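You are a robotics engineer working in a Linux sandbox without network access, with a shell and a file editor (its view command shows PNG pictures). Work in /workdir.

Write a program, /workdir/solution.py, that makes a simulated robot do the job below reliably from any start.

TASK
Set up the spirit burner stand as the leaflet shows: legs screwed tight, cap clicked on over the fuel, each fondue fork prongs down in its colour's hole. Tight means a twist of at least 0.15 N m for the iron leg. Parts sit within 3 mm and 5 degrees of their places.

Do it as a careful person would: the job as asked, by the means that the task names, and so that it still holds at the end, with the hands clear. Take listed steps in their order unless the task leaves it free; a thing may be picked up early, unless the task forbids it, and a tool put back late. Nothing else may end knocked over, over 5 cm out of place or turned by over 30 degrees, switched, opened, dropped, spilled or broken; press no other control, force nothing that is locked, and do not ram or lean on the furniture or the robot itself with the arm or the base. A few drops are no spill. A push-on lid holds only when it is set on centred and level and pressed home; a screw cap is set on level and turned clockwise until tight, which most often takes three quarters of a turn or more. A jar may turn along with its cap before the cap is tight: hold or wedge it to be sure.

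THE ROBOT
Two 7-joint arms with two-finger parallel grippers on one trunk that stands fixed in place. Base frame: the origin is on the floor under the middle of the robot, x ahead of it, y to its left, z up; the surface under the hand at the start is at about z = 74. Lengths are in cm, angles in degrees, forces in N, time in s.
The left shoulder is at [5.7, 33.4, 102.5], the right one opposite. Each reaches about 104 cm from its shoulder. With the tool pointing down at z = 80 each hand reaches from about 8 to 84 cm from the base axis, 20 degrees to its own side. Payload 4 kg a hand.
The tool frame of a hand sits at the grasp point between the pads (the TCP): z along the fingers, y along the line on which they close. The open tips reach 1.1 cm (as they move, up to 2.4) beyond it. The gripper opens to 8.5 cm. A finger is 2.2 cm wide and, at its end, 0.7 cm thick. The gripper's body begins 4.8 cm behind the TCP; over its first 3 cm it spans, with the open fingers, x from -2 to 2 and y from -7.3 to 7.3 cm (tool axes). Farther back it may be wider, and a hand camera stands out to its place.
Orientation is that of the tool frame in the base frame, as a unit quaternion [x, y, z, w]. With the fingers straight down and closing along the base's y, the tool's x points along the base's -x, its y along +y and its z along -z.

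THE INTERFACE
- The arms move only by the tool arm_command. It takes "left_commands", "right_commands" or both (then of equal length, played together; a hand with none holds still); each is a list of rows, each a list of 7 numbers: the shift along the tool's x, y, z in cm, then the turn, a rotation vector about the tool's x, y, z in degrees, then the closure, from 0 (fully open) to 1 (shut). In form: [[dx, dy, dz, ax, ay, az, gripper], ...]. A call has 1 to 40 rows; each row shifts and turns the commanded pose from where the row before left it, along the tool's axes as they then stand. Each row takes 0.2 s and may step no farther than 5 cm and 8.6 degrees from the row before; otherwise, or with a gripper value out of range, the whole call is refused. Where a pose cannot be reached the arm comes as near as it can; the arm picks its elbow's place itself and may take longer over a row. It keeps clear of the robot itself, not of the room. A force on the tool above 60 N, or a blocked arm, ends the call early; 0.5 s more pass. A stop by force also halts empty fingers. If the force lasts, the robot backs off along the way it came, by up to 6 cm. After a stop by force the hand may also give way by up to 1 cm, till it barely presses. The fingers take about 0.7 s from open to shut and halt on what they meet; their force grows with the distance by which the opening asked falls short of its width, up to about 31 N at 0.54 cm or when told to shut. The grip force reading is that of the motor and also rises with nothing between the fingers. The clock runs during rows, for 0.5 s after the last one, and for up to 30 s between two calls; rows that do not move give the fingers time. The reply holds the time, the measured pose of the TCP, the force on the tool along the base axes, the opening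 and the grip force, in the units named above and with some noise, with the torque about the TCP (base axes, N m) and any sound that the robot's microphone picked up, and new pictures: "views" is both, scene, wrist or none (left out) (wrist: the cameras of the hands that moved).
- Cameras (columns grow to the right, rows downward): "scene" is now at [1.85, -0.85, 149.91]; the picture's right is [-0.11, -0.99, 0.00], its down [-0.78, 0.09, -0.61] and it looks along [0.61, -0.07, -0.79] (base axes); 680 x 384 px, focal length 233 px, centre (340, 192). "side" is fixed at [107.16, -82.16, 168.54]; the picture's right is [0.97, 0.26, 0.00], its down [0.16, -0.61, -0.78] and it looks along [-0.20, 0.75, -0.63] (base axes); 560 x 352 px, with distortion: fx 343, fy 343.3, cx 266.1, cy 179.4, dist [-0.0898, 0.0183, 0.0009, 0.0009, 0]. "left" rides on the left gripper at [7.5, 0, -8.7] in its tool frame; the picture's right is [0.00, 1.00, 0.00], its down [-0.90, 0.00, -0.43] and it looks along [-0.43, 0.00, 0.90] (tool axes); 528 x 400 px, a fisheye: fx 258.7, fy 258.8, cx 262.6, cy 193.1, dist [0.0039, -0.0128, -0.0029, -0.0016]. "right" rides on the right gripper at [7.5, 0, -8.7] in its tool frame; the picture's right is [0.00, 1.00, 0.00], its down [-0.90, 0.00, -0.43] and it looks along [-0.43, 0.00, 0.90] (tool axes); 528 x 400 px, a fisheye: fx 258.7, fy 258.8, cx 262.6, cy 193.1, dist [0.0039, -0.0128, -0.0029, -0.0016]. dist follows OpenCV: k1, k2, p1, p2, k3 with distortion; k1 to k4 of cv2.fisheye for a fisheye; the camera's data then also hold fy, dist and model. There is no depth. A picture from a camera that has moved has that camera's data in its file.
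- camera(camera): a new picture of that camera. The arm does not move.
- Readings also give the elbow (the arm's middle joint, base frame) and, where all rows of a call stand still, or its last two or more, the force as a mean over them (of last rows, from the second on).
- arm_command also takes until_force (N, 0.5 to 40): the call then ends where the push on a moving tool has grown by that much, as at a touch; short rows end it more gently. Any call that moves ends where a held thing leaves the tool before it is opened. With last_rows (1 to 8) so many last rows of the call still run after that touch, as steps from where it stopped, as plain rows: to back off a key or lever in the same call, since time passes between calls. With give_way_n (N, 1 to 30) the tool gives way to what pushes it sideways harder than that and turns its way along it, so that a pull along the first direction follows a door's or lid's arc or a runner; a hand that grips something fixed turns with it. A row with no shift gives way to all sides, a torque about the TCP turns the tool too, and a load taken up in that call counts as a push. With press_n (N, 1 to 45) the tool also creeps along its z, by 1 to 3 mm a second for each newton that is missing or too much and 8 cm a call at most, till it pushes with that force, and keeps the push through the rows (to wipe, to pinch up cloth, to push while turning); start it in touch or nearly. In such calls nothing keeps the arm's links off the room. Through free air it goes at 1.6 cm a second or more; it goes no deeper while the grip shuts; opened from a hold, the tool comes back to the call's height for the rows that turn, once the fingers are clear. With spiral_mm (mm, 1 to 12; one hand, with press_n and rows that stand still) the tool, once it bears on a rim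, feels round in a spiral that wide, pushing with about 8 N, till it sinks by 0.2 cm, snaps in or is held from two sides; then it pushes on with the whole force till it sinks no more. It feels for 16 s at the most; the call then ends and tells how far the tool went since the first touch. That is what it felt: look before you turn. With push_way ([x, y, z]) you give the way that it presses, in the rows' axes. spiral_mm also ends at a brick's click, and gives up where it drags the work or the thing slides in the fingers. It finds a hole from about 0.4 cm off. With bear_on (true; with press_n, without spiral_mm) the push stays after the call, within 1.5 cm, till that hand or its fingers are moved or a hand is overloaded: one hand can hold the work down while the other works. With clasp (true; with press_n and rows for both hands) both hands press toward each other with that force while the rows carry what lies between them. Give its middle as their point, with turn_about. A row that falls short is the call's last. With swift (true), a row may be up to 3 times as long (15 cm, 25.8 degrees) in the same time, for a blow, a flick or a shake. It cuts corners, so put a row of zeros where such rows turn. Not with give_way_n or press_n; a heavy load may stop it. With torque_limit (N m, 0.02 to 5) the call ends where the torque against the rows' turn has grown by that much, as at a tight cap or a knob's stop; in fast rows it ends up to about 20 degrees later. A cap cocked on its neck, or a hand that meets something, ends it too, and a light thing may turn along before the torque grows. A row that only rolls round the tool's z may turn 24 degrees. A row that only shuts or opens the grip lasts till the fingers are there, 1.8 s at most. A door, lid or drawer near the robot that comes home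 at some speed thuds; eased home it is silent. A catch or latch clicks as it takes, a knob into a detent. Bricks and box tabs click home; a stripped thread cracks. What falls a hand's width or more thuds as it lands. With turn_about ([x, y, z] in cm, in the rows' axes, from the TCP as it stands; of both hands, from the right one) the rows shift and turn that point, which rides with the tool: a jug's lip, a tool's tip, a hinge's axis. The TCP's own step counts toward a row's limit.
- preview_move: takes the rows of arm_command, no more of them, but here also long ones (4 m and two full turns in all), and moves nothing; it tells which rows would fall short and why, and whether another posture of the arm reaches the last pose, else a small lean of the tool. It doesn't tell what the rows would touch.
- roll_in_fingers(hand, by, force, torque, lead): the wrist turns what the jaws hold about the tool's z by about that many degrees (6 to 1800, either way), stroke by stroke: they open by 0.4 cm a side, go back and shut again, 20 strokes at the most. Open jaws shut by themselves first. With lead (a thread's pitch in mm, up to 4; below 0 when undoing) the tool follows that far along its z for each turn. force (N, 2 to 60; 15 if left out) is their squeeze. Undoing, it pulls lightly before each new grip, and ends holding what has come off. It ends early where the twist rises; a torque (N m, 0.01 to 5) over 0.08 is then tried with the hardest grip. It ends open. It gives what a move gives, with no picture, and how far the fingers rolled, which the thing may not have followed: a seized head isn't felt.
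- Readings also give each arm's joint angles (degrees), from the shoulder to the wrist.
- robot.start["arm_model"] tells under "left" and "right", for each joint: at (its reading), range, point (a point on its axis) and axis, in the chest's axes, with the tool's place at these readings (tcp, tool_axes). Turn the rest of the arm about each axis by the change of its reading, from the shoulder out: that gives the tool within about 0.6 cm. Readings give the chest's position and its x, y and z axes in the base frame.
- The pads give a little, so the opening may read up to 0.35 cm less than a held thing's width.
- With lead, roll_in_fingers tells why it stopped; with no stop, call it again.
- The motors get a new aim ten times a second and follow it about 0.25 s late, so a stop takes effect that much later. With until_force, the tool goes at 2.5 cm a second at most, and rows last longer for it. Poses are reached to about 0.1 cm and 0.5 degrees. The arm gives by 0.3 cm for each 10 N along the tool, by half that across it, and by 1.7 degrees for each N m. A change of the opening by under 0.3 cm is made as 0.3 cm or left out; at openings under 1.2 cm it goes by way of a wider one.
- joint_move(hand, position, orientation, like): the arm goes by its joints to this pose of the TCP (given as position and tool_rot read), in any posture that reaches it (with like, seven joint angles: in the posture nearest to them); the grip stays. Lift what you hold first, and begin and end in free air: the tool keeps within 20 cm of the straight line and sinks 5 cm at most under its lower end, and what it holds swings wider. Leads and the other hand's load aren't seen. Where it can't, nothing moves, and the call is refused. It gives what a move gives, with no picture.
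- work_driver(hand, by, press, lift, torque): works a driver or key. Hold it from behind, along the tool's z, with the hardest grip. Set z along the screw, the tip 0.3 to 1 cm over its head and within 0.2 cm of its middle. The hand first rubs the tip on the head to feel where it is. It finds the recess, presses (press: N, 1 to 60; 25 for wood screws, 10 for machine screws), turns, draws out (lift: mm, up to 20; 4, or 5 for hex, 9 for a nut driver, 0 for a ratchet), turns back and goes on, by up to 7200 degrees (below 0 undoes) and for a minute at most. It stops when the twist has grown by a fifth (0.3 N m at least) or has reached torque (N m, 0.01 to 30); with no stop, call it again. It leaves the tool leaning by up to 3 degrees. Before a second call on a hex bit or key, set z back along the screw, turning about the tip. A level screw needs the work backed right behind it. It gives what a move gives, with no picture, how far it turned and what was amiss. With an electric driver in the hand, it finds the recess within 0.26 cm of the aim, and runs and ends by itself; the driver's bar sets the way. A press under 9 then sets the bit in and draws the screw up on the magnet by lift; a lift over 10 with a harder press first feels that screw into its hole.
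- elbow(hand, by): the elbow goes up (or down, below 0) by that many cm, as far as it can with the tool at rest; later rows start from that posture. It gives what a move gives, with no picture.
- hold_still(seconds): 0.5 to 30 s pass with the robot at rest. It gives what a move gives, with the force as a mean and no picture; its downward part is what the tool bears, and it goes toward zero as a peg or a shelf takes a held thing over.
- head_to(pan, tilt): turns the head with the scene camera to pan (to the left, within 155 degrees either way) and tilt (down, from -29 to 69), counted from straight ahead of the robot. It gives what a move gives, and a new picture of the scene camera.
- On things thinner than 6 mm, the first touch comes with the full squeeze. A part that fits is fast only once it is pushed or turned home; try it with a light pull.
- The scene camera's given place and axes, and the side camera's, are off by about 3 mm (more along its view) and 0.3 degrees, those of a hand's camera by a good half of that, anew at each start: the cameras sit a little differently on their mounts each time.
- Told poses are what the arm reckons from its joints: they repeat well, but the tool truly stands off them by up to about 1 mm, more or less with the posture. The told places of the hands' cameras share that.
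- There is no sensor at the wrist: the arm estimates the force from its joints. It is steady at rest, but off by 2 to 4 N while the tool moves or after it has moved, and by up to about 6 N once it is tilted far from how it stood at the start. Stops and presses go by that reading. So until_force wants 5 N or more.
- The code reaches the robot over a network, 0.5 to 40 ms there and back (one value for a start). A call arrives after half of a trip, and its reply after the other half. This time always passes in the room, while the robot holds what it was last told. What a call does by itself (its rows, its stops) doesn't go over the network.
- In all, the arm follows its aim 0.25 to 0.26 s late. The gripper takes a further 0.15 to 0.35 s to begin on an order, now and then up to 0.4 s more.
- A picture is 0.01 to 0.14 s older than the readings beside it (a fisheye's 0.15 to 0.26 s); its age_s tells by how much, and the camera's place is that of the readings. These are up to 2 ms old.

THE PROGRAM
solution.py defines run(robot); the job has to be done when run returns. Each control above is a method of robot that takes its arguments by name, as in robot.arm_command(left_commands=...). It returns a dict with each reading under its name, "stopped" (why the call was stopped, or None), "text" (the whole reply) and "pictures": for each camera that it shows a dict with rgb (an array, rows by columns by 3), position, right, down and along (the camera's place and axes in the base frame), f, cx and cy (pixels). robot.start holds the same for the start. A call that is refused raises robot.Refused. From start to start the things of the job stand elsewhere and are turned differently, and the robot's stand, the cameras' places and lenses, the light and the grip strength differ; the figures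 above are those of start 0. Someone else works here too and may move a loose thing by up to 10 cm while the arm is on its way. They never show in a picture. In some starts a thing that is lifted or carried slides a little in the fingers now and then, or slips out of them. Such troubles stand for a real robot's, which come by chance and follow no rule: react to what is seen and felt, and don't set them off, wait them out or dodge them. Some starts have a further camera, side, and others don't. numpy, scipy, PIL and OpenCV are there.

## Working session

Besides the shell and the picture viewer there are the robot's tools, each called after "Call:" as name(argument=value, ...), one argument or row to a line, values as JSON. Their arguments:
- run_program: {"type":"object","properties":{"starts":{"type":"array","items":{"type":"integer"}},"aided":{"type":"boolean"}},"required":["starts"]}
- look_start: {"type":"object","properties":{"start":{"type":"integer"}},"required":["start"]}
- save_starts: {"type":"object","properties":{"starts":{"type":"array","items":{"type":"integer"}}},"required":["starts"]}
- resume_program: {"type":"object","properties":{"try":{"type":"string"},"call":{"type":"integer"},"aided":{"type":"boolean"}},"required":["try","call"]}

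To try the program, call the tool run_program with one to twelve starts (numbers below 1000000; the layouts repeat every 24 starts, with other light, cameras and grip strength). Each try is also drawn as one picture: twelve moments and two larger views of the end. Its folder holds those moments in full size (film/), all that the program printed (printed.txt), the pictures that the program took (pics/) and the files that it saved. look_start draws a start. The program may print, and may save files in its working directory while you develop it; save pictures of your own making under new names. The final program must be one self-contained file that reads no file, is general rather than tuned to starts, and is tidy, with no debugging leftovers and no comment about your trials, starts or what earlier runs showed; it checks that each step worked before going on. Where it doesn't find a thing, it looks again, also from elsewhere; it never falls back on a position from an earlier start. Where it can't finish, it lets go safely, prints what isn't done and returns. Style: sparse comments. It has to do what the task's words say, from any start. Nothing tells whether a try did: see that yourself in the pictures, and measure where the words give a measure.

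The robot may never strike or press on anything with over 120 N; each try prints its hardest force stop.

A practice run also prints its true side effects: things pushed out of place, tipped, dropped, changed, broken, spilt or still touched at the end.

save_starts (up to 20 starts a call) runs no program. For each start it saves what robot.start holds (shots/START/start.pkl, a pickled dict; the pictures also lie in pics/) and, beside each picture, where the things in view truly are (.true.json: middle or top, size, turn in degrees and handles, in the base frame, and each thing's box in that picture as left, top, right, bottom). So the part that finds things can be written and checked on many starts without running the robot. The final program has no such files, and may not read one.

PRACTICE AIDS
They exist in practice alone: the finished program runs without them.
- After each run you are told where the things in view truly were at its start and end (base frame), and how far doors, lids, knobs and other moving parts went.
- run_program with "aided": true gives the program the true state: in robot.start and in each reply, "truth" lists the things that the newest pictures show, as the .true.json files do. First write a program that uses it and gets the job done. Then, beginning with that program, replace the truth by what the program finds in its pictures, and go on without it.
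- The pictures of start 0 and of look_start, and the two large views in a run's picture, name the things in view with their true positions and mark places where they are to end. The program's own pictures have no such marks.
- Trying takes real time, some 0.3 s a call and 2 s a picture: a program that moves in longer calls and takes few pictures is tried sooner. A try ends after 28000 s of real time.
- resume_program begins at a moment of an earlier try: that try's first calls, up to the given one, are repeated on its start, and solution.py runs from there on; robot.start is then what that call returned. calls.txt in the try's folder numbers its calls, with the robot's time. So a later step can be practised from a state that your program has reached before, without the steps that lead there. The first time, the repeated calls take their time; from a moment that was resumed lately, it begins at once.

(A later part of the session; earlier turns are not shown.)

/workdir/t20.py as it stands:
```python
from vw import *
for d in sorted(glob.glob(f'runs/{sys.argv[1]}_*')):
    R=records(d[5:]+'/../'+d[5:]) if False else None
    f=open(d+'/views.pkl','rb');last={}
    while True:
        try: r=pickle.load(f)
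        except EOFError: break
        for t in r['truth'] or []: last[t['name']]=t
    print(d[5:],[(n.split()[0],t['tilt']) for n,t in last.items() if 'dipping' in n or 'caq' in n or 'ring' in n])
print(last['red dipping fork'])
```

Call:
run_program(
  starts=[17,16,23,9,12,6,2,20,5,7],
  aided=true,
)

```text
start 17: the program ran to its end; ended at 1866 s after 997 calls; force stops 0; side effects: none; picture: runs/027_start17/film.png
truly, at the start (base frame, cm): fondue board middle [64.5, -9.2, 77.5], turned 90.0 degrees; burner cup middle [52.2, 36.8, 75.2], turned -118.0 degrees; fuel tin middle [70.1, 33.5, 75.4], turned 107.0 degrees; pot ring middle [65.3, -33.2, 74.7], turned -177.0 degrees; small caquelon middle [48.9, -40.1, 77.4], turned -90.0 degrees; red dipping fork middle [69.0, 12.9, 76.1], turned 87.0 degrees; yellow dipping fork middle [69.2, 17.1, 76.1], turned 87.0 degrees; green dipping fork middle [69.4, 21.3, 76.1], turned 87.0 degrees; blue dipping fork middle [69.6, 25.5, 76.1], turned 87.0 degrees; iron leg middle [81.3, 3.4, 75.3], turned 74.0 degrees; iron leg middle [83.3, -26.5, 75.3], turned -59.0 degrees; iron leg middle [50.0, -12.6, 75.3], turned 78.0 degrees; burner cap middle [29.6, 22.8, 75.1], turned -19.0 degrees; leaflet middle [35.7, -3.9, 87.3], turned 87.0 degrees; fork rest middle [71.3, 19.1, 75.0], turned 87.0 degrees
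truly, at the end (base frame, cm): fondue board middle [64.3, -9.3, 77.5], turned 89.0 degrees; burner cup middle [64.3, -13.1, 77.2], turned 99.0 degrees; fuel tin middle [64.3, -13.1, 77.8], turned 124.0 degrees; pot ring middle [64.2, -13.0, 85.3], turned -151.0 degrees; small caquelon middle [67.0, -15.4, 88.9], turned -41.0 degrees; red dipping fork middle [71.1, 1.3, 87.0], turned 89.0 degrees; yellow dipping fork middle [69.1, 19.0, 76.6], turned -93.0 degrees; green dipping fork middle [69.3, 21.1, 76.1], turned 86.0 degrees; blue dipping fork middle [75.6, 23.0, 76.3], turned 177.0 degrees; iron leg middle [57.8, -13.0, 80.7], turned -74.0 degrees; iron leg middle [67.5, -7.6, 80.7], turned 69.0 degrees; iron leg middle [67.3, -18.7, 80.7], turned 80.0 degrees; burner cap middle [64.3, -13.1, 78.5], turned -35.0 degrees
306 s: the leg 1 has moved
410 s: the leg 1 slipped out of the fingers
1536 s: the yellow fork is not seen in its place
1602 s: the yellow fork has moved
1790 s: the yellow fork is not seen in its place
1835 s: no way is found to bring the yellow fork to its place
1850 s: no way is found to bring the yellow fork to its place
1855 s: no way is found to bring the yellow fork to its place
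1861 s: no way is found to bring the yellow fork to its place
1866 s: no way is found to bring the yellow fork to its place
Not done: fit the yellow fork; fit the green fork; fit the blue fork; check the stand
end 1866 s, cpu 86 s, calls 997

start 16: the program ran to its end; ended at 1442 s after 763 calls; force stops 0; side effects: none; picture: runs/027_start16/film.png
truly, at the start (base frame, cm): fondue board middle [53.1, 0.7, 77.5], turned 97.0 degrees; burner cup middle [70.5, -10.2, 75.2], turned -39.0 degrees; fuel tin middle [83.6, -29.1, 75.4], turned -75.0 degrees; pot ring middle [45.7, 43.9, 74.7], turned 41.0 degrees; small caquelon middle [80.5, 40.0, 77.4], turned 173.0 degrees; red dipping fork middle [58.8, -19.0, 76.1], turned -86.0 degrees; yellow dipping fork middle [59.1, -23.2, 76.1], turned -86.0 degrees; green dipping fork middle [59.4, -27.4, 76.1], turned -86.0 degrees; blue dipping fork middle [59.6, -31.5, 76.1], turned -86.0 degrees; iron leg middle [57.0, 21.2, 75.3], turned 59.0 degrees; iron leg middle [71.3, 5.6, 75.3], turned 168.0 degrees; iron leg middle [39.0, 22.0, 75.3], turned 129.0 degrees; burner cap middle [77.9, -42.5, 75.1], turned 26.0 degrees; fork rest middle [57.2, -25.4, 75.0], turned -86.0 degrees
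truly, at the end (base frame, cm): fondue board middle [52.7, 0.7, 77.5], turned 95.0 degrees; burner cup middle [53.2, -3.1, 77.2], turned -17.0 degrees; fuel tin middle [53.1, -2.9, 77.8], turned 39.0 degrees; pot ring middle [53.1, -3.1, 85.3], turned -144.0 degrees; small caquelon middle [56.1, -5.0, 88.9], turned -33.0 degrees; red dipping fork middle [58.3, 12.2, 87.0], turned 111.0 degrees; yellow dipping fork middle [54.1, 11.8, 87.0], turned 125.0 degrees; green dipping fork middle [50.1, 11.4, 87.0], turned 125.0 degrees; blue dipping fork middle [46.1, 11.0, 87.0], turned 126.0 degrees; iron leg middle [56.8, -8.3, 80.7], turned 100.0 degrees; iron leg middle [46.7, -3.7, 80.7], turned -46.0 degrees; burner cap middle [53.2, -3.1, 78.5], turned 124.0 degrees
266 s: the leg 1 has moved
end 1442 s, cpu 39 s, calls 763

start 23: the program ran to its end; ended at 1031 s after 515 calls; force stops 0; side effects: fs leg2 on the floor; picture: runs/027_start23/film.png
truly, at the start (base frame, cm): fondue board middle [61.6, 0.1, 77.5], turned -93.0 degrees; burner cup middle [90.8, -27.5, 75.2], turned -111.0 degrees; fuel tin middle [78.9, 3.8, 75.4], turned -11.0 degrees; pot ring middle [54.9, 41.3, 74.7], turned 47.0 degrees; small caquelon middle [80.9, 43.4, 77.4], turned -50.0 degrees; red dipping fork middle [64.8, -20.8, 76.1], turned -84.0 degrees; yellow dipping fork middle [65.2, -24.9, 76.1], turned -84.0 degrees; green dipping fork middle [65.6, -29.1, 76.1], turned -84.0 degrees; blue dipping fork middle [66.0, -33.3, 76.1], turned -84.0 degrees; iron leg middle [75.6, 19.5, 75.3], turned 86.0 degrees; iron leg middle [61.0, 25.3, 75.3], turned 159.0 degrees; iron leg middle [47.1, -1.3, 75.3], turned 98.0 degrees; burner cap middle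 [58.5, -43.6, 75.1], turned -58.0 degrees; fork rest middle [63.4, -27.2, 75.0], turned -84.0 degrees
truly, at the end (base frame, cm): fondue board middle [56.0, 4.7, 77.5], turned -67.0 degrees; burner cup middle [54.5, 8.2, 77.2], turned -8.0 degrees; fuel tin middle [54.5, 8.2, 77.8], turned 80.0 degrees; pot ring middle [54.9, 41.3, 74.7], turned 47.0 degrees; small caquelon middle [80.9, 43.4, 77.4], turned -50.0 degrees; red dipping fork middle [64.8, -20.8, 76.1], turned -84.0 degrees; yellow dipping fork middle [65.2, -24.9, 76.1], turned -84.0 degrees; green dipping fork middle [65.6, -29.1, 76.1], turned -84.0 degrees; blue dipping fork middle [66.0, -33.3, 76.1], turned -84.0 degrees; iron leg middle [60.4, 10.7, 80.7], turned 123.0 degrees; iron leg middle [55.2, 27.3, 75.3], turned 120.0 degrees; iron leg middle [13.9, -15.4, 5.9], turned 110.0 degrees; burner cap middle [54.5, 8.2, 78.5], turned 14.0 degrees
645 s: the leg does not get tight
the leg 1 slipped out of the fingers
756 s: the leg 1 is not where it was
955 s: no way is found to bring the leg 1 to its place
981 s: no way is found to bring the leg 1 to its place
994 s: no way is found to bring the leg 1 to its place
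1006 s: no way is found to bring the leg 1 to its place
1018 s: no way is found to bring the leg 1 to its place
1031 s: no way is found to bring the leg 1 to its place
Not done: fit the leg 1; fit the leg 2; fit the leg 3; fit the pot ring; fit the caquelon; fit the red fork; fit the yellow fork; fit the green fork; fit the blue fork; check the stand
end 1031 s, cpu 135 s, calls 515

start 9: the program ran to its end; ended at 1729 s after 945 calls; force stops 0; side effects: none; picture: runs/027_start9/film.png
truly, at the start (base frame, cm): fondue board middle [59.8, -1.0, 77.5], turned 19.0 degrees; burner cup middle [48.2, 22.4, 75.2], turned -25.0 degrees; fuel tin middle [34.2, 25.0, 75.4], turned -77.0 degrees; pot ring middle [74.5, -37.3, 74.7], turned 173.0 degrees; small caquelon middle [47.4, -41.5, 77.4], turned 92.0 degrees; red dipping fork middle [67.4, 18.1, 76.1], turned 87.0 degrees; yellow dipping fork middle [67.6, 22.3, 76.1], turned 87.0 degrees; green dipping fork middle [67.9, 26.5, 76.1], turned 87.0 degrees; blue dipping fork middle [68.1, 30.7, 76.1], turned 87.0 degrees; iron leg middle [84.4, 0.0, 75.3], turned 58.0 degrees; iron leg middle [62.4, -33.8, 75.3], turned 97.0 degrees; iron leg middle [63.2, -19.6, 75.3], turned 159.0 degrees; burner cap middle [58.1, 38.5, 75.1], turned -177.0 degrees; leaflet middle [31.6, -5.8, 87.3], turned 91.0 degrees; fork rest middle [69.8, 24.3, 75.0], turned 87.0 degrees
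truly, at the end (base frame, cm): fondue board middle [59.8, -1.0, 77.5], turned 19.0 degrees; burner cup middle [56.4, -2.3, 77.2], turned -34.0 degrees; fuel tin middle [56.4, -2.2, 77.8], turned -103.0 degrees; pot ring middle [56.3, -2.2, 85.3], turned 139.0 degrees; small caquelon middle [55.0, -5.6, 88.9], turned -110.0 degrees; red dipping fork middle [72.2, -3.8, 87.0], turned 20.0 degrees; yellow dipping fork middle [70.9, -0.2, 87.0], turned 2.0 degrees; green dipping fork middle [69.3, 3.7, 87.0], turned 5.0 degrees; blue dipping fork middle [68.1, 7.6, 87.0], turned 4.0 degrees; iron leg middle [62.6, -3.4, 80.7], turned -57.0 degrees; iron leg middle [54.2, 3.8, 80.7], turned 144.0 degrees; iron leg middle [52.1, -7.1, 80.7], turned -63.0 degrees; burner cap middle [56.4, -2.3, 78.5], turned 161.0 degrees
115 s: the burner cup slipped out of the fingers
249 s: the burner cap has moved
563 s: the leg 2 is not where it was
end 1729 s, cpu 50 s, calls 945

start 12: the program ran to its end; ended at 1853 s after 1078 calls; force stops 0; side effects: none; picture: runs/027_start12/film.png
truly, at the start (base frame, cm): fondue board middle [61.3, 0.4, 77.5], turned 173.0 degrees; burner cup middle [48.8, 16.7, 75.2], turned -164.0 degrees; fuel tin middle [49.0, 25.7, 75.4], turned 101.0 degrees; pot ring middle [64.5, -40.6, 74.7], turned 89.0 degrees; small caquelon middle [37.7, -41.1, 77.4], turned 103.0 degrees; red dipping fork middle [70.6, 21.6, 76.1], turned 84.0 degrees; yellow dipping fork middle [71.1, 25.8, 76.1], turned 84.0 degrees; green dipping fork middle [71.6, 29.9, 76.1], turned 84.0 degrees; blue dipping fork middle [72.0, 34.1, 76.1], turned 84.0 degrees; iron leg middle [89.7, -21.3, 75.3], turned -4.0 degrees; iron leg middle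 [72.9, -20.7, 75.3], turned 138.0 degrees; iron leg middle [54.8, -17.5, 75.3], turned -105.0 degrees; burner cap middle [37.9, 24.9, 75.1], turned -122.0 degrees; leaflet middle [31.1, -4.5, 87.3], turned 90.0 degrees
truly, at the end (base frame, cm): fondue board middle [57.8, 1.8, 77.5], turned 173.0 degrees; burner cup middle [61.5, 1.3, 77.2], turned -171.0 degrees; fuel tin middle [61.5, 1.3, 77.8], turned 96.0 degrees; pot ring middle [61.5, 1.4, 85.3], turned 173.0 degrees; small caquelon middle [64.2, 3.8, 88.9], turned 43.0 degrees; red dipping fork middle [47.8, 8.5, 87.0], turned -8.0 degrees; yellow dipping fork middle [47.8, 5.8, 87.0], turned 144.0 degrees; green dipping fork middle [47.3, 1.6, 87.0], turned 143.0 degrees; blue dipping fork middle [46.7, -2.3, 87.0], turned 143.0 degrees; iron leg middle [56.4, 5.2, 80.7], turned -23.0 degrees; iron leg middle [67.4, 3.8, 80.7], turned -31.0 degrees; iron leg middle [60.7, -5.0, 80.7], turned -79.0 degrees; burner cap middle [61.5, 1.3, 78.5], turned -157.0 degrees
746 s: the leg 3 slipped out of the fingers
802 s: the leg 3 slipped out of the fingers
860 s: the leg 3 slipped out of the fingers
1163 s: the caquelon has moved
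end 1853 s, cpu 113 s, calls 1077

start 6: the program ran to its end; ended at 1650 s after 957 calls; force stops 0; side effects: none; picture: runs/027_start6/film.png
truly, at the start (base frame, cm): fondue board middle [69.5, -4.2, 77.5], turned 90.0 degrees; burner cup middle [52.5, -1.7, 75.2], turned -62.0 degrees; fuel tin middle [74.5, 36.6, 75.4], turned -50.0 degrees; pot ring middle [86.1, -39.8, 74.7], turned -18.0 degrees; small caquelon middle [47.9, -48.2, 77.4], turned -46.0 degrees; red dipping fork middle [65.3, 15.1, 76.1], turned 98.0 degrees; yellow dipping fork middle [64.7, 19.3, 76.1], turned 98.0 degrees; green dipping fork middle [64.1, 23.5, 76.1], turned 98.0 degrees; blue dipping fork middle [63.5, 27.6, 76.1], turned 98.0 degrees; iron leg middle [68.2, -24.0, 75.3], turned -55.0 degrees; iron leg middle [51.5, -13.0, 75.3], turned -127.0 degrees; iron leg middle [88.6, -13.3, 75.3], turned 115.0 degrees; burner cap middle [46.5, 30.6, 75.1], turned 141.0 degrees; leaflet middle [36.1, -4.5, 87.3], turned 90.0 degrees; fork rest middle [66.4, 21.7, 75.0], turned 98.0 degrees
truly, at the end (base frame, cm): fondue board middle [66.1, -9.8, 77.5], turned 85.0 degrees; burner cup middle [65.9, -13.5, 77.2], turned -82.0 degrees; fuel tin middle [65.9, -13.5, 77.8], turned -121.0 degrees; pot ring middle [65.8, -13.5, 85.3], turned 85.0 degrees; small caquelon middle [68.3, -15.9, 88.9], turned -44.0 degrees; red dipping fork middle [73.6, 0.4, 87.0], turned 85.0 degrees; yellow dipping fork middle [69.6, 0.9, 87.0], turned 101.0 degrees; green dipping fork middle [65.6, 1.2, 87.0], turned 101.0 degrees; blue dipping fork middle [61.5, 1.5, 87.0], turned 101.0 degrees; iron leg middle [59.4, -13.0, 80.7], turned -48.0 degrees; iron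 leg middle [68.6, -19.3, 80.7], turned -153.0 degrees; iron leg middle [69.5, -8.3, 80.7], turned 19.0 degrees; burner cap middle [65.9, -13.5, 78.5], turned 40.0 degrees
566 s: the leg 2 has moved
end 1650 s, cpu 51 s, calls 957

start 2: the program ran to its end; ended at 1539 s after 866 calls; force stops 0; side effects: none; picture: runs/027_start2/film.png
truly, at the start (base frame, cm): fondue board middle [63.4, -2.4, 77.5], turned 91.0 degrees; burner cup middle [47.5, 2.6, 75.2], turned 8.0 degrees; fuel tin middle [44.1, 24.4, 75.4], turned -71.0 degrees; pot ring middle [76.3, -35.3, 74.7], turned 75.0 degrees; small caquelon middle [50.1, -42.6, 77.4], turned 84.0 degrees; red dipping fork middle [68.5, 18.2, 76.1], turned 73.0 degrees; yellow dipping fork middle [69.7, 22.2, 76.1], turned 73.0 degrees; green dipping fork middle [70.9, 26.2, 76.1], turned 73.0 degrees; blue dipping fork middle [72.1, 30.2, 76.1], turned 73.0 degrees; iron leg middle [78.1, -2.0, 75.3], turned -111.0 degrees; iron leg middle [82.0, -17.2, 75.3], turned -144.0 degrees; iron leg middle [69.1, -21.6, 75.3], turned 144.0 degrees; burner cap middle [57.2, 41.7, 75.1], turned -89.0 degrees; leaflet middle [32.6, -2.9, 87.3], turned 90.0 degrees; fork rest middle [72.2, 23.6, 75.0], turned 73.0 degrees
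truly, at the end (base frame, cm): fondue board middle [63.4, -2.4, 77.5], turned 90.0 degrees; burner cup middle [63.5, -6.1, 77.2], turned 23.0 degrees; fuel tin middle [63.5, -6.3, 77.8], turned -101.0 degrees; pot ring middle [63.3, -6.2, 85.3], turned 90.0 degrees; small caquelon middle [66.2, -8.5, 88.9], turned -40.0 degrees; red dipping fork middle [69.9, 8.4, 87.0], turned 90.0 degrees; yellow dipping fork middle [66.0, 8.4, 87.0], turned 91.0 degrees; green dipping fork middle [61.9, 8.7, 87.0], turned 120.0 degrees; blue dipping fork middle [57.8, 8.7, 87.0], turned 120.0 degrees; iron leg middle [57.0, -6.2, 80.7], turned -54.0 degrees; iron leg middle [66.6, -0.6, 80.7], turned -55.0 degrees; iron leg middle [66.6, -11.7, 80.7], turned -69.0 degrees; burner cap middle [63.5, -6.1, 78.5], turned -118.0 degrees
end 1540 s, cpu 61 s, calls 866

start 20: the program ran to its end; ended at 1720 s after 888 calls; force stops 0; side effects: none; picture: runs/027_start20/film.png
truly, at the start (base frame, cm): fondue board middle [53.6, -7.4, 77.5], turned -41.0 degrees; burner cup middle [73.7, -49.6, 75.2], turned -74.0 degrees; fuel tin middle [71.9, -42.0, 75.4], turned 114.0 degrees; pot ring middle [61.5, 35.0, 74.7], turned -112.0 degrees; small caquelon middle [85.5, 29.9, 77.4], turned 86.0 degrees; red dipping fork middle [55.1, -29.1, 76.1], turned -89.0 degrees; yellow dipping fork middle [55.1, -33.3, 76.1], turned -89.0 degrees; green dipping fork middle [55.2, -37.5, 76.1], turned -89.0 degrees; blue dipping fork middle [55.2, -41.7, 76.1], turned -89.0 degrees; iron leg middle [56.6, 17.3, 75.3], turned 142.0 degrees; iron leg middle [42.7, 20.1, 75.3], turned 105.0 degrees; iron leg middle [69.6, 19.7, 75.3], turned 162.0 degrees; burner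 cap middle [75.9, -31.6, 75.1], turned -129.0 degrees; fork rest middle [53.2, -35.4, 75.0], turned -89.0 degrees
truly, at the end (base frame, cm): fondue board middle [53.5, -7.3, 77.5], turned -41.0 degrees; burner cup middle [50.7, -4.8, 77.2], turned -28.0 degrees; fuel tin middle [50.8, -4.7, 77.8], turned 146.0 degrees; pot ring middle [50.6, -4.8, 85.3], turned -161.0 degrees; small caquelon middle [47.0, -5.4, 88.9], turned -171.0 degrees; red dipping fork middle [58.0, -18.9, 87.0], turned 94.0 degrees; yellow dipping fork middle [60.0, -16.7, 87.0], turned -12.0 degrees; green dipping fork middle [63.3, -13.3, 87.0], turned 49.0 degrees; blue dipping fork middle [52.6, -17.1, 76.5], turned 133.0 degrees; iron leg middle [54.9, 0.0, 80.7], turned 83.0 degrees; iron leg middle [44.4, -3.6, 80.7], turned 84.0 degrees; iron leg middle [52.7, -10.9, 80.7], turned 83.0 degrees; burner cap middle [50.7, -4.8, 78.5], turned -100.0 degrees; fork rest middle [53.5, -36.0, 75.0], turned -89.0 degrees
991 s: the caquelon is not where it was
1277 s: the green fork slipped out of the fingers
1522 s: the blue fork has moved
1652 s: the blue fork is not seen in its place
1698 s: no way is found to bring the blue fork to its place
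1715 s: no way is found to bring the blue fork to its place
1716 s: no way is found to bring the blue fork to its place
1717 s: no way is found to bring the blue fork to its place
1718 s: no way is found to bring the blue fork to its place
1720 s: no way is found to bring the blue fork to its place
Not done: fit the blue fork; check the stand
end 1720 s, cpu 119 s, calls 887

start 5: the program ran to its end; ended at 2026 s after 1190 calls; force stops 0; side effects: none; picture: runs/027_start5/film.png
truly, at the start (base frame, cm): fondue board middle [70.9, -5.9, 77.5], turned -89.0 degrees; burner cup middle [66.7, 36.8, 75.2], turned -133.0 degrees; fuel tin middle [79.5, 28.2, 75.4], turned -79.0 degrees; pot ring middle [78.7, -38.4, 74.7], turned -8.0 degrees; small caquelon middle [43.7, -42.2, 77.4], turned -139.0 degrees; red dipping fork middle [60.7, 13.1, 76.1], turned 92.0 degrees; yellow dipping fork middle [60.5, 17.3, 76.1], turned 92.0 degrees; green dipping fork middle [60.4, 21.5, 76.1], turned 92.0 degrees; blue dipping fork middle [60.2, 25.7, 76.1], turned 92.0 degrees; iron leg middle [85.9, 10.8, 75.3], turned 60.0 degrees; iron leg middle [52.5, 1.5, 75.3], turned 107.0 degrees; iron leg middle [54.0, -13.4, 75.3], turned -127.0 degrees; burner cap middle [52.7, 35.0, 75.1], turned -125.0 degrees; leaflet middle [36.1, -4.5, 87.3], turned 90.0 degrees; fork rest middle [62.4, 19.4, 75.0], turned 92.0 degrees
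truly, at the end (base frame, cm): fondue board middle [61.8, -7.0, 77.5], turned -71.0 degrees; burner cup middle [60.5, -3.5, 77.2], turned -161.0 degrees; fuel tin middle [60.6, -3.6, 77.8], turned -121.0 degrees; pot ring middle [60.6, -3.5, 85.3], turned 49.0 degrees; small caquelon middle [57.4, -2.2, 88.9], turned 159.0 degrees; red dipping fork middle [60.3, -19.2, 87.0], turned 80.0 degrees; yellow dipping fork middle [63.5, -18.5, 87.0], turned 3.0 degrees; green dipping fork middle [67.2, -17.2, 87.0], turned 4.0 degrees; blue dipping fork middle [71.0, -15.8, 87.0], turned 4.0 degrees; iron leg middle [59.4, -9.8, 80.7], turned 99.0 degrees; iron leg middle [66.6, -1.4, 80.7], turned -54.0 degrees; iron leg middle [55.7, 0.7, 80.7], turned -66.0 degrees; burner cap middle [60.5, -3.5, 78.5], turned -153.0 degrees
496 s: the leg 1 slipped out of the fingers
end 2026 s, cpu 86 s, calls 1190

start 7: the program ran to its end; ended at 1910 s after 1105 calls; force stops 0; side effects: none; picture: runs/027_start7/film.png
truly, at the start (base frame, cm): fondue board middle [81.9, -9.1, 77.5], turned -12.0 degrees; burner cup middle [52.9, 8.9, 75.2], turned -4.0 degrees; fuel tin middle [46.2, 12.6, 75.4], turned -13.0 degrees; pot ring middle [66.2, -48.0, 74.7], turned -4.0 degrees; small caquelon middle [47.9, -47.5, 77.4], turned 95.0 degrees; red dipping fork middle [68.9, 8.5, 76.1], turned 83.0 degrees; yellow dipping fork middle [69.4, 12.6, 76.1], turned 83.0 degrees; green dipping fork middle [69.9, 16.8, 76.1], turned 83.0 degrees; blue dipping fork middle [70.5, 21.0, 76.1], turned 83.0 degrees; iron leg middle [58.3, -10.3, 75.3], turned 113.0 degrees; iron leg middle [54.7, -22.5, 75.3], turned 38.0 degrees; iron leg middle [68.3, -32.5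, 75.3], turned 13.0 degrees; burner cap middle [50.3, 21.8, 75.1], turned -122.0 degrees; leaflet middle [35.0, -13.4, 87.3], turned 86.0 degrees; fork rest middle [71.6, 14.5, 75.0], turned 83.0 degrees
truly, at the end (base frame, cm): fondue board middle [69.5, -8.6, 77.5], turned 0.0 degrees; burner cup middle [65.9, -8.6, 77.2], turned -16.0 degrees; fuel tin middle [65.9, -8.6, 77.8], turned -40.0 degrees; pot ring middle [65.9, -8.6, 85.3], turned 0.0 degrees; small caquelon middle [63.4, -11.4, 88.9], turned -130.0 degrees; red dipping fork middle [80.6, -15.3, 87.0], turned 29.0 degrees; yellow dipping fork middle [80.8, -11.1, 87.0], turned 30.0 degrees; green dipping fork middle [80.7, -7.3, 87.0], turned 29.0 degrees; blue dipping fork middle [81.0, -2.8, 87.0], turned 75.0 degrees; iron leg middle [60.2, -11.7, 80.7], turned 37.0 degrees; iron leg middle [65.8, -2.2, 80.7], turned -70.0 degrees; iron leg middle [71.3, -11.8, 80.7], turned 100.0 degrees; burner cap middle [65.9, -8.6, 78.5], turned 91.0 degrees
388 s: the cap does not click
the burner cap met something on the way down
1006 s: the leg 3 has moved
end 1910 s, cpu 58 s, calls 1105
```

```bash
cd /workdir && python t20.py 027 | head -10; python t21.py 027 2>&1 | cut -c1-170; grep -n "" runs/027_start23/log.txt | sed -n '/grasp leg 1/,$p' | cut -c1-220 | head -90
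```

```text
027_start12 [('pot', 0), ('small', 0), ('red', 3), ('yellow', 5), ('green', 3), ('blue', 3)]
027_start16 [('pot', 0), ('small', 0), ('red', 3), ('yellow', 2), ('green', 2), ('blue', 1)]
027_start17 [('pot', 0), ('small', 0), ('red', 3), ('yellow', 99), ('green', 90), ('blue', 93)]
027_start2 [('pot', 0), ('small', 0), ('red', 3), ('yellow', 4), ('green', 3), ('blue', 2)]
027_start20 [('pot', 0), ('small', 0), ('red', 2), ('yellow', 4), ('green', 2), ('blue', 90)]
027_start23 [('pot', 0), ('small', 0), ('red', 90), ('yellow', 90), ('green', 90), ('blue', 90)]
027_start5 [('pot', 0), ('small', 0), ('red', 3), ('yellow', 3), ('green', 4), ('blue', 3)]
027_start6 [('pot', 0), ('small', 0), ('red', 3), ('yellow', 3), ('green', 3), ('blue', 2)]
027_start7 [('pot', 0), ('small', 0), ('red', 4), ('yellow', 4), ('green', 4), ('blue', 3)]
027_start9 [('pot', 0), ('small', 0), ('red', 4), ('yellow', 5), ('green', 4), ('blue', 3)]
start12 716 red err [ 0.02  0.06 -0.08] tilt true 0 est -0.2 |  -0.02   [-0.7  0.   2.1] end [0.6, 0.1, 3]
start12 864 yellow err [ 0.05  0.03 -0.09] tilt true 0 est -0.1 |  -0.00   [-0.4 -0.9  0.8] end [0.9, 0.1, 5]
start12 945 green err [ 0.01 -0.03 -0.04] tilt true 0 est -0.1 |  0.01   [-0.6 -0.3  1.3] end [0.7, -0.0, 3]
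start12 1061 blue err [ 0.1  -0.   -0.06] tilt true 0 est -0.3 |  0.08   [-0.1 -1.   0.4] end [0.7, 0.1, 3]
start16 572 red err [-0.02  0.03  0.02] tilt true 0 est -0.1 |  4.96   [-2.6  1.   0.7] end [-0.1, 0.2, 1]
start16 584 red err [-0.02  0.    0.  ] tilt true 0 est -0.0 |  -0.05   [-1.7  1.6  1.1] end [0.7, 0.0, 2]
start16 634 yellow err [-0.08  0.05  0.06] tilt true 1 est -0.2 |  -0.08   [-2.4  2.   0.3] end [0.6, 0.0, 2]
start16 685 green err [-0.11  0.08 -0.06] tilt true 1 est -0.4 |  4.99   [-1.5  1.1  0.2] end [0.1, 0.1, 0]
start16 698 green err [-0.14  0.06  0.  ] tilt true 1 est -0.3 |  -0.05   [-2.4  0.2 -0.4] end [0.7, 0.0, 2]
start16 748 blue err [-0.09  0.08  0.03] tilt true 1 est -0.4 |  -0.06   [-2.4  0.6 -0.1] end [0.7, -0.0, 1]
start17 729 red err [-0.02  0.03 -0.  ] tilt true 0 est -0.1 |  -0.03   [1.6 2.3 8.8] end [0.7, 0.0, 3]
start17 810 yellow err [-0.   -0.03 12.96] tilt true 179 est 0.0 |  -0.63   [ 3.2  3.4 -0.1] end [0.8, -0.0, 180]
start17 937 yellow err [-0.09  0.03 12.96] tilt true 179 est 0.3 |  -0.81   [ 2.2  2.8 -0.8] end [0.7, -0.0, 180]
start2 591 red err [-0.06  0.02  0.05] tilt true 1 est 0.1 |  -0.10   [ 0.7 -1.1  5. ] end [0.7, 0.0, 2]
start2 677 yellow err [ 0.14  0.   -0.07] tilt true 0 est -0.2 |  -0.05   [-1.  -0.4  4.6] end [0.8, 0.1, 4]
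start2 761 green err [-0.02  0.02  0.  ] tilt true 0 est -0.0 |  -0.05   [3.8 0.3 1.3] end [0.7, 0.0, 3]
start2 848 blue err [-0.03  0.03  0.02] tilt true 0 est -0.1 |  -0.03   [ 3.2 -0.4  0.6] end [0.7, 0.1, 2]
start20 563 red err [-0.03  0.03  0.02] tilt true 0 est -0.0 |  -0.06   [1.2 1.6 6.2] end [0.7, 0.0, 2]
start20 614 yellow err [ 0.01  0.03 -0.04] tilt true 0 est 0.1 |  -0.03   [-0.9  0.8  2.4] end [0.8, -0.0, 4]
start20 728 green err [-0.01  0.   -0.12] tilt true 1 est 0.0 |  0.10   [-5.  -1.3  9.3] end [0.6, -0.0, 2]
start20 822 blue err [ 0.72  0.63 13.15] tilt true 176 est -0.2 |  -0.68   [-1.4  1.3 -0.5] end [6.4, -13.3, 90]
start5 888 red err [ 0.04  0.02 -0.08] tilt true 0 est 0.2 |  0.05   [-0.5  0.8  9.7] end [0.6, -0.1, 2]
start5 1004 yellow err [-0.04 -0.05 -0.15] tilt true 0 est -0.0 |  0.05   [ 0.9  2.2 11.4] end [0.7, -0.1, 3]
start5 1089 green err [-0.08  0.03 -0.11] tilt true 1 est -0.1 |  0.08   [ 0.   1.7 10.4] end [0.8, -0.1, 4]
start5 1173 blue err [ 0.08  0.   -0.08] tilt true 0 est 0.1 |  0.06   [0.7 3.7 9.7] end [0.7, -0.1, 3]
start6 695 red err [-0.07  0.08 -0.01] tilt true 1 est -0.1 |  -0.02   [-2.   2.8  8.7] end [0.7, 0.1, 3]
start6 777 yellow err [-0.03  0.14  0.01] tilt true 1 est -0.1 |  -0.03   [-3.5  0.9 10.3] end [0.7, 0.0, 3]
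start6 856 green err [ 0.05  0.1  -0.12] tilt true 1 est -0.1 |  0.03   [-1.6  1.9  1.4] end [0.8, 0.0, 3]
start6 939 blue err [ 0.04  0.1  -0.1 ] tilt true 0 est 0.1 |  -0.01   [-1.5  1.3  1.4] end [0.6, 0.0, 2]
start7 848 red err [ 0.02 -0.04  0.02] tilt true 0 est -0.0 |  -0.03   [-0.3  0.4  5.2] end [0.8, -0.1, 4]
start7 931 yellow err [ 0.02 -0.    0.02] tilt true 0 est -0.1 |  -0.03   [ 1.9 -1.6  6.7] end [0.7, 0.2, 4]
start7 1012 green err [ 0.09 -0.   -0.07] tilt true 0 est -0.2 |  0.01   [ 2.1 -2.8  0.6] end [0.8, -0.2, 4]
start7 1091 blue err [ 0.18  0.   -0.11] tilt true 0 est -0.6 |  0.06   [ 1.9 -0.3  5.1] end [0.8, -0.1, 3]
start9 683 red err [0.04 0.05 0.03] tilt true 0 est 0.2 |  -0.08   [0.3 0.2 1.8] end [0.8, -0.0, 3]
start9 766 yellow err [0.12 0.04 0.02] tilt true 0 est -0.1 |  -0.07   [-0.7  0.9 10.3] end [1.1, 0.2, 5]
start9 848 green err [ 0.07  0.06 -0.03] tilt true 0 est 0.1 |  -0.04   [ 0.2 -1.2  2.2] end [0.9, -0.0, 3]
start9 931 blue err [0.05 0.09 0.01] tilt true 0 est 0.0 |  -0.05   [-1.4 -0.5 10.2] end [0.8, 0.1, 3]
84:[329s c258] grasp leg 1 left cost 6.7 tilt 35 to [64. 18. 74.]
85:[338s c264]   locate leg 1 True 1.00/143 at [75.66 19.45 75.25] by [ 0.02 -0.07 -0.  ] 0.1deg
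86:[341s c267]   locate leg 1 True 0.98/142 at [75.64 19.5  75.25] by [-0.02  0.05  0.  ] 0.0deg
87:[344s c270]   locate leg 1 True 0.94/139 at [75.65 19.51 75.25] by [0.01 0.02 0.  ] 0.1deg
88:[349s c275]   grasped 2.61
89:[352s c278]     fit leg 1 hand 0.91/127 [-0.   -0.   -0.12  0.    0.02  0.12] sd [0.01 0.01 0.03 0.2  0.15 0.11]
90:[363s c283]     fit leg 1 hand 0.95/128 [ 0.    0.01  0.02 -0.05  0.03 -0.  ] sd [0.01 0.01 0.01 0.12 0.14 0.2 ]
91:[370s c289]   LOWERED leg 1 -0.00 off [ 0.04 -0.04] F [ 0.7 -0.4 -1.3]
92:[373s c293]   locate leg 1 True 0.78/144 at [64.  18.  78.7] by [ 0. -0. -0.] 0.0deg
93:[373s c293] grasp leg 1 left cost 2.7 tilt 0 to [68.14  3.45 76.  ]
94:[380s c298]   locate leg 1 True 0.88/104 at [64.   17.98 78.7 ] by [-0.01 -0.02  0.  ] 0.0deg
95:[384s c301]   locate leg 1 True 0.85/113 at [63.98 17.96 78.7 ] by [-0.02 -0.02  0.  ] 0.0deg
96:[387s c304]   locate leg 1 True 0.99/124 at [63.98 17.93 78.7 ] by [ 0.   -0.03  0.  ] 0.0deg
97:[391s c309]   grasped 2.55
98:[393s c310]   stopped arm_command stopped in row 4 (left hand): the held thing left the tool; the commanded pose is now the measured one
99:[394s c312]     fit leg 1 hand 0.24/55 [-0.    0.02 -0.02 -0.01  0.   -0.  ] sd [0.01 0.03 0.06 0.19 0.15 0.2 ]
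100:[394s c312]     fit leg 1 hand 0.32/68 [ 0.01 -0.07  0.07  0.15  8.3  -0.01] sd [0.14 0.05 0.17 0.43 1.09 0.5 ]
101:[394s c312]     fit leg 1 hand 0.87/63 [ 0.08  0.02  1.15 -0.36 -0.02 -0.  ] sd [0.11 0.02 0.15 0.2  0.51 0.5 ]
102:[398s c316]     fit leg 1 hand 0.83/63 [ 0.   -0.    0.   -0.03  0.01 -0.  ] sd [0.01 0.02 0.04 0.14 0.13 0.2 ]
103:[398s c316]     fit leg 1 hand 0.84/62 [ 0.06 -0.01 -0.07 -0.07 -0.17 -0.  ] sd [0.12 0.02 0.16 0.19 0.53 0.5 ]
104:[398s c316]     fit board aim 0.81/149 [ 0.11  0.14 -0.   -0.    0.    0.05] sd [0.02 0.02 0.   0.   0.   0.14]
105:[400s c319]     fit leg 1 hand 0.84/63 [ 0.   -0.    0.   -0.01  0.03 -0.  ] sd [0.01 0.02 0.03 0.14 0.12 0.2 ]
106:[400s c319]     fit leg 1 hand 0.85/62 [ 0.06 -0.   -0.08 -0.03 -0.15 -0.  ] sd [0.12 0.02 0.16 0.18 0.53 0.5 ]
107:[400s c319]     fit board aim 0.85/286 [ 0.01  0.01 -0.   -0.   -0.    0.01] sd [0.02 0.02 0.   0.   0.   0.1 ]
108:[406s c325]   LOWERED leg 1 0.63 off [ 0.05 -0.03] F [1.  2.1 1.6]
109:[470s c326]   roll [68.19, 3.56, 85.59] ['fingers rolled: 940.0', 'strokes: 6']
110:[524s c327]   stopped roll_in_fingers it turns too hard, or the strokes slip, at about 0.18 N m
111:[524s c327]   roll [68.12, 3.56, 85.45] ['fingers rolled: 500.0', 'strokes: 5', 'stopped: it turns too hard, or the strokes slip, at about 0.18 N m']
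112:[581s c328]   stopped roll_in_fingers it turns too hard, or the strokes slip, at about 0.17 N m
113:[581s c328]   roll [68.16, 3.56, 85.34] ['fingers rolled: 387.0', 'strokes: 5', 'stopped: it turns too hard, or the strokes slip, at about 0.17 N m']
114:[614s c329]   stopped roll_in_fingers it turns too hard, or the strokes slip, at about 0.18 N m
115:[614s c329]   roll [68.15, 3.62, 85.29] ['fingers rolled: 219.0', 'strokes: 4', 'stopped: it turns too hard, or the strokes slip, at about 0.18 N m']
116:[645s c330]   stopped roll_in_fingers it turns too hard, or the strokes slip, at about 0.18 N m
117:[645s c330]   roll [68.16, 3.57, 85.27] ['fingers rolled: 168.0', 'strokes: 4', 'stopped: it turns too hard, or the strokes slip, at about 0.18 N m']
118:[645s c330] !! 645 s: the leg does not get tight
119:[650s c333]   stopped joint_move stopped (left hand): the held thing left the tool; the commanded pose is now the measured one
120:[650s c333]   SWING the leg 1 slipped out of the fingers [ 17.8  41.2 -19.3  59.7  11.6  79.5  68.9] [ 15.98  36.76 -22.97  67.68  13.26  77.88  71.07] [57.89  5.98 98.49] [54.11  7.04 99.08]
121:[650s c333] !! the leg 1 slipped out of the fingers
122:[653s c334]   heard thud, thud joint_move
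123:[656s c337]   LANDED [('iron leg', [60.4, 10.7, 80.7], 0), ('iron leg', [61.0, 25.3, 75.3], 90), ('iron leg', [15.0, -15.9, 5.9], 175)]
124:[656s c337] survey unsure: [('board', [62.0, -1.0]), ('leg 1', [63.0, 11.0]), ('leg 2', [47.0, -1.0])] missing: []
125:[667s c343]   locate leg 2 False 0.42/142 at [46.19  3.84 75.25] by [-0.88  5.13 -0.  ] 163.5deg
126:[678s c347]   locate leg 2 False 0.26/145 at [48.69 -1.14 75.25] by [ 1.62  0.15 -0.  ] 13.6deg
127:[697s c355]   locate leg 2 False 0.19/132 at [83.98 -7.31 78.7 ] by [-5.52  4.4   3.45] 163.9deg
128:[709s c360]   locate leg 2 False 0.17/24 at [ 88.2  -11.73  75.25] by [-1.31 -0.01  0.  ] 0.3deg
129:[712s c363]   locate leg 2 False 0.31/127 at [56.84  7.76 77.25] by [-6.23 -3.48 -0.  ] 57.4deg
130:[724s c367]   locate leg 2 True 0.80/104 at [60.46 10.59 80.7 ] by [-2.61 -0.65  3.45] 90.8deg
131:[729s c371]   locate board True 0.81/375 at [56.49  3.54 76.  ] by [-5.12  4.6   0.  ] 25.9deg
132:[735s c375]   locate leg 1 True 0.71/41 at [63.48  8.32 77.25] by [ 0.41 -2.92 -0.  ] 50.5deg
133:[735s c375] grasp leg 1 left cost 7.9 tilt 0 to [40.5   4.33 75.25]
134:[756s c386]   locate leg 1 False 0.34/73 at [56.66 14.21 77.25] by [-6.82  5.89  0.  ] 149.9deg
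135:[756s c386] !! 756 s: the leg 1 is not where it was
136:[769s c392] survey unsure: [('leg 1', [51.0, -7.0])] missing: []
137:[779s c398]   locate leg 1 False 0.42/81 at [50.94 -6.88 75.25] by [-0.08  0.56  0.  ] 17.2deg
138:[786s c402]   locate leg 1 False 0.39/95 at [49.15 -2.89 75.25] by [-1.87  4.55  0.  ] 17.1deg
139:[796s c407] survey unsure: [('leg 1', [51.0, -7.0])] missing: []
140:[804s c412]   locate leg 1 False 0.49/94 at [50.48 -6.02 75.25] by [-0.31  0.97  0.  ] 15.3deg
141:[811s c416]   locate leg 1 False 0.45/66 at [50.25 -5.39 75.25] by [-0.54  1.6   0.  ] 3.4deg
142:[823s c422] survey unsure: [] missing: ['leg 1']
143:[825s c424] survey unsure: [] missing: ['leg 1']
144:[828s c427] survey unsure: [] missing: ['leg 1']
145:[832s c430] survey unsure: [] missing: ['leg 1']
146:[836s c433] survey unsure: [] missing: ['leg 1']
147:[842s c436] survey unsure: [('leg 1', [59.0, 12.0])] missing: []
148:[852s c440]   locate leg 1 False 0.34/119 at [59.46 11.2  77.25] by [ 0.03 -0.97 -0.  ] 11.4deg
149:[868s c445]   locate leg 1 False 0.42/93 at [58.82 10.87 77.25] by [-0.61 -1.31 -0.  ] 2.4deg
150:[878s c451] survey unsure: [] missing: ['leg 1']
151:[883s c454] survey unsure: [] missing: ['leg 1']
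152:[890s c458] survey unsure: [('leg 1', [51.0, -8.0])] missing: []
153:[898s c464]   locate leg 1 False 0.48/81 at [49.54 -3.84 75.25] by [-1.55  3.7  -0.  ] 16.8deg
154:[905s c468]   locate leg 1 True 0.52/42 at [51.41 -6.72 75.25] by [0.31 0.82 0.  ] 11.5deg
155:[905s c468] grasp leg 3 left cost 4.5 tilt 0 to [59.33 29.5  75.25]
156:[926s c474]   locate leg 3 True 0.94/138 at [61.04 25.3  75.25] by [ 0.03  0.06 -0.  ] 0.2deg
157:[929s c477]   locate leg 3 True 0.96/137 at [61.04 25.31 75.25] by [0.   0.01 0.  ] 0.0deg
158:[932s c480]   locate leg 3 True 0.91/139 at [61.06 25.28 75.25] by [ 0.01 -0.03  0.  ] 0.1deg
159:[937s c485]   grasped 2.61
160:[939s c488]     fit leg 3 hand 0.87/112 [-0.01  0.01 -0.06  0.    0.02  0.15] sd [0.01 0.01 0.03 0.2  0.15 0.15]
161:[944s c491]     fit leg 3 hand 0.89/112 [-0.   -0.    0.01 -0.    0.02  0.12] sd [0.01 0.01 0.03 0.2  0.15 0.14]
162:[951s c497]   LOWERED leg 3 0.11 off [ 0.02 -0.02] F [-1.4 -0.7  0. ]
163:[955s c501]   locate leg 3 True 0.84/137 at [55.2  27.31 75.25] by [-0.06  0.16  0.  ] 0.1deg
164:[955s c501] !! 955 s: no way is found to bring the leg 1 to its place
165:[981s c507] survey unsure: [] missing: []
166:[981s c507] !! 981 s: no way is found to bring the leg 1 to its place
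167:[994s c509] survey unsure: [] missing: []
168:[994s c509] !! 994 s: no way is found to bring the leg 1 to its place
169:[1006s c511] survey unsure: [] missing: []
170:[1006s c511] !! 1006 s: no way is found to bring the leg 1 to its place
171:[1018s c513] survey unsure: [] missing: []
172:[1018s c513] !! 1018 s: no way is found to bring the leg 1 to its place
173:[1031s c515] survey unsure: [] missing: []
```

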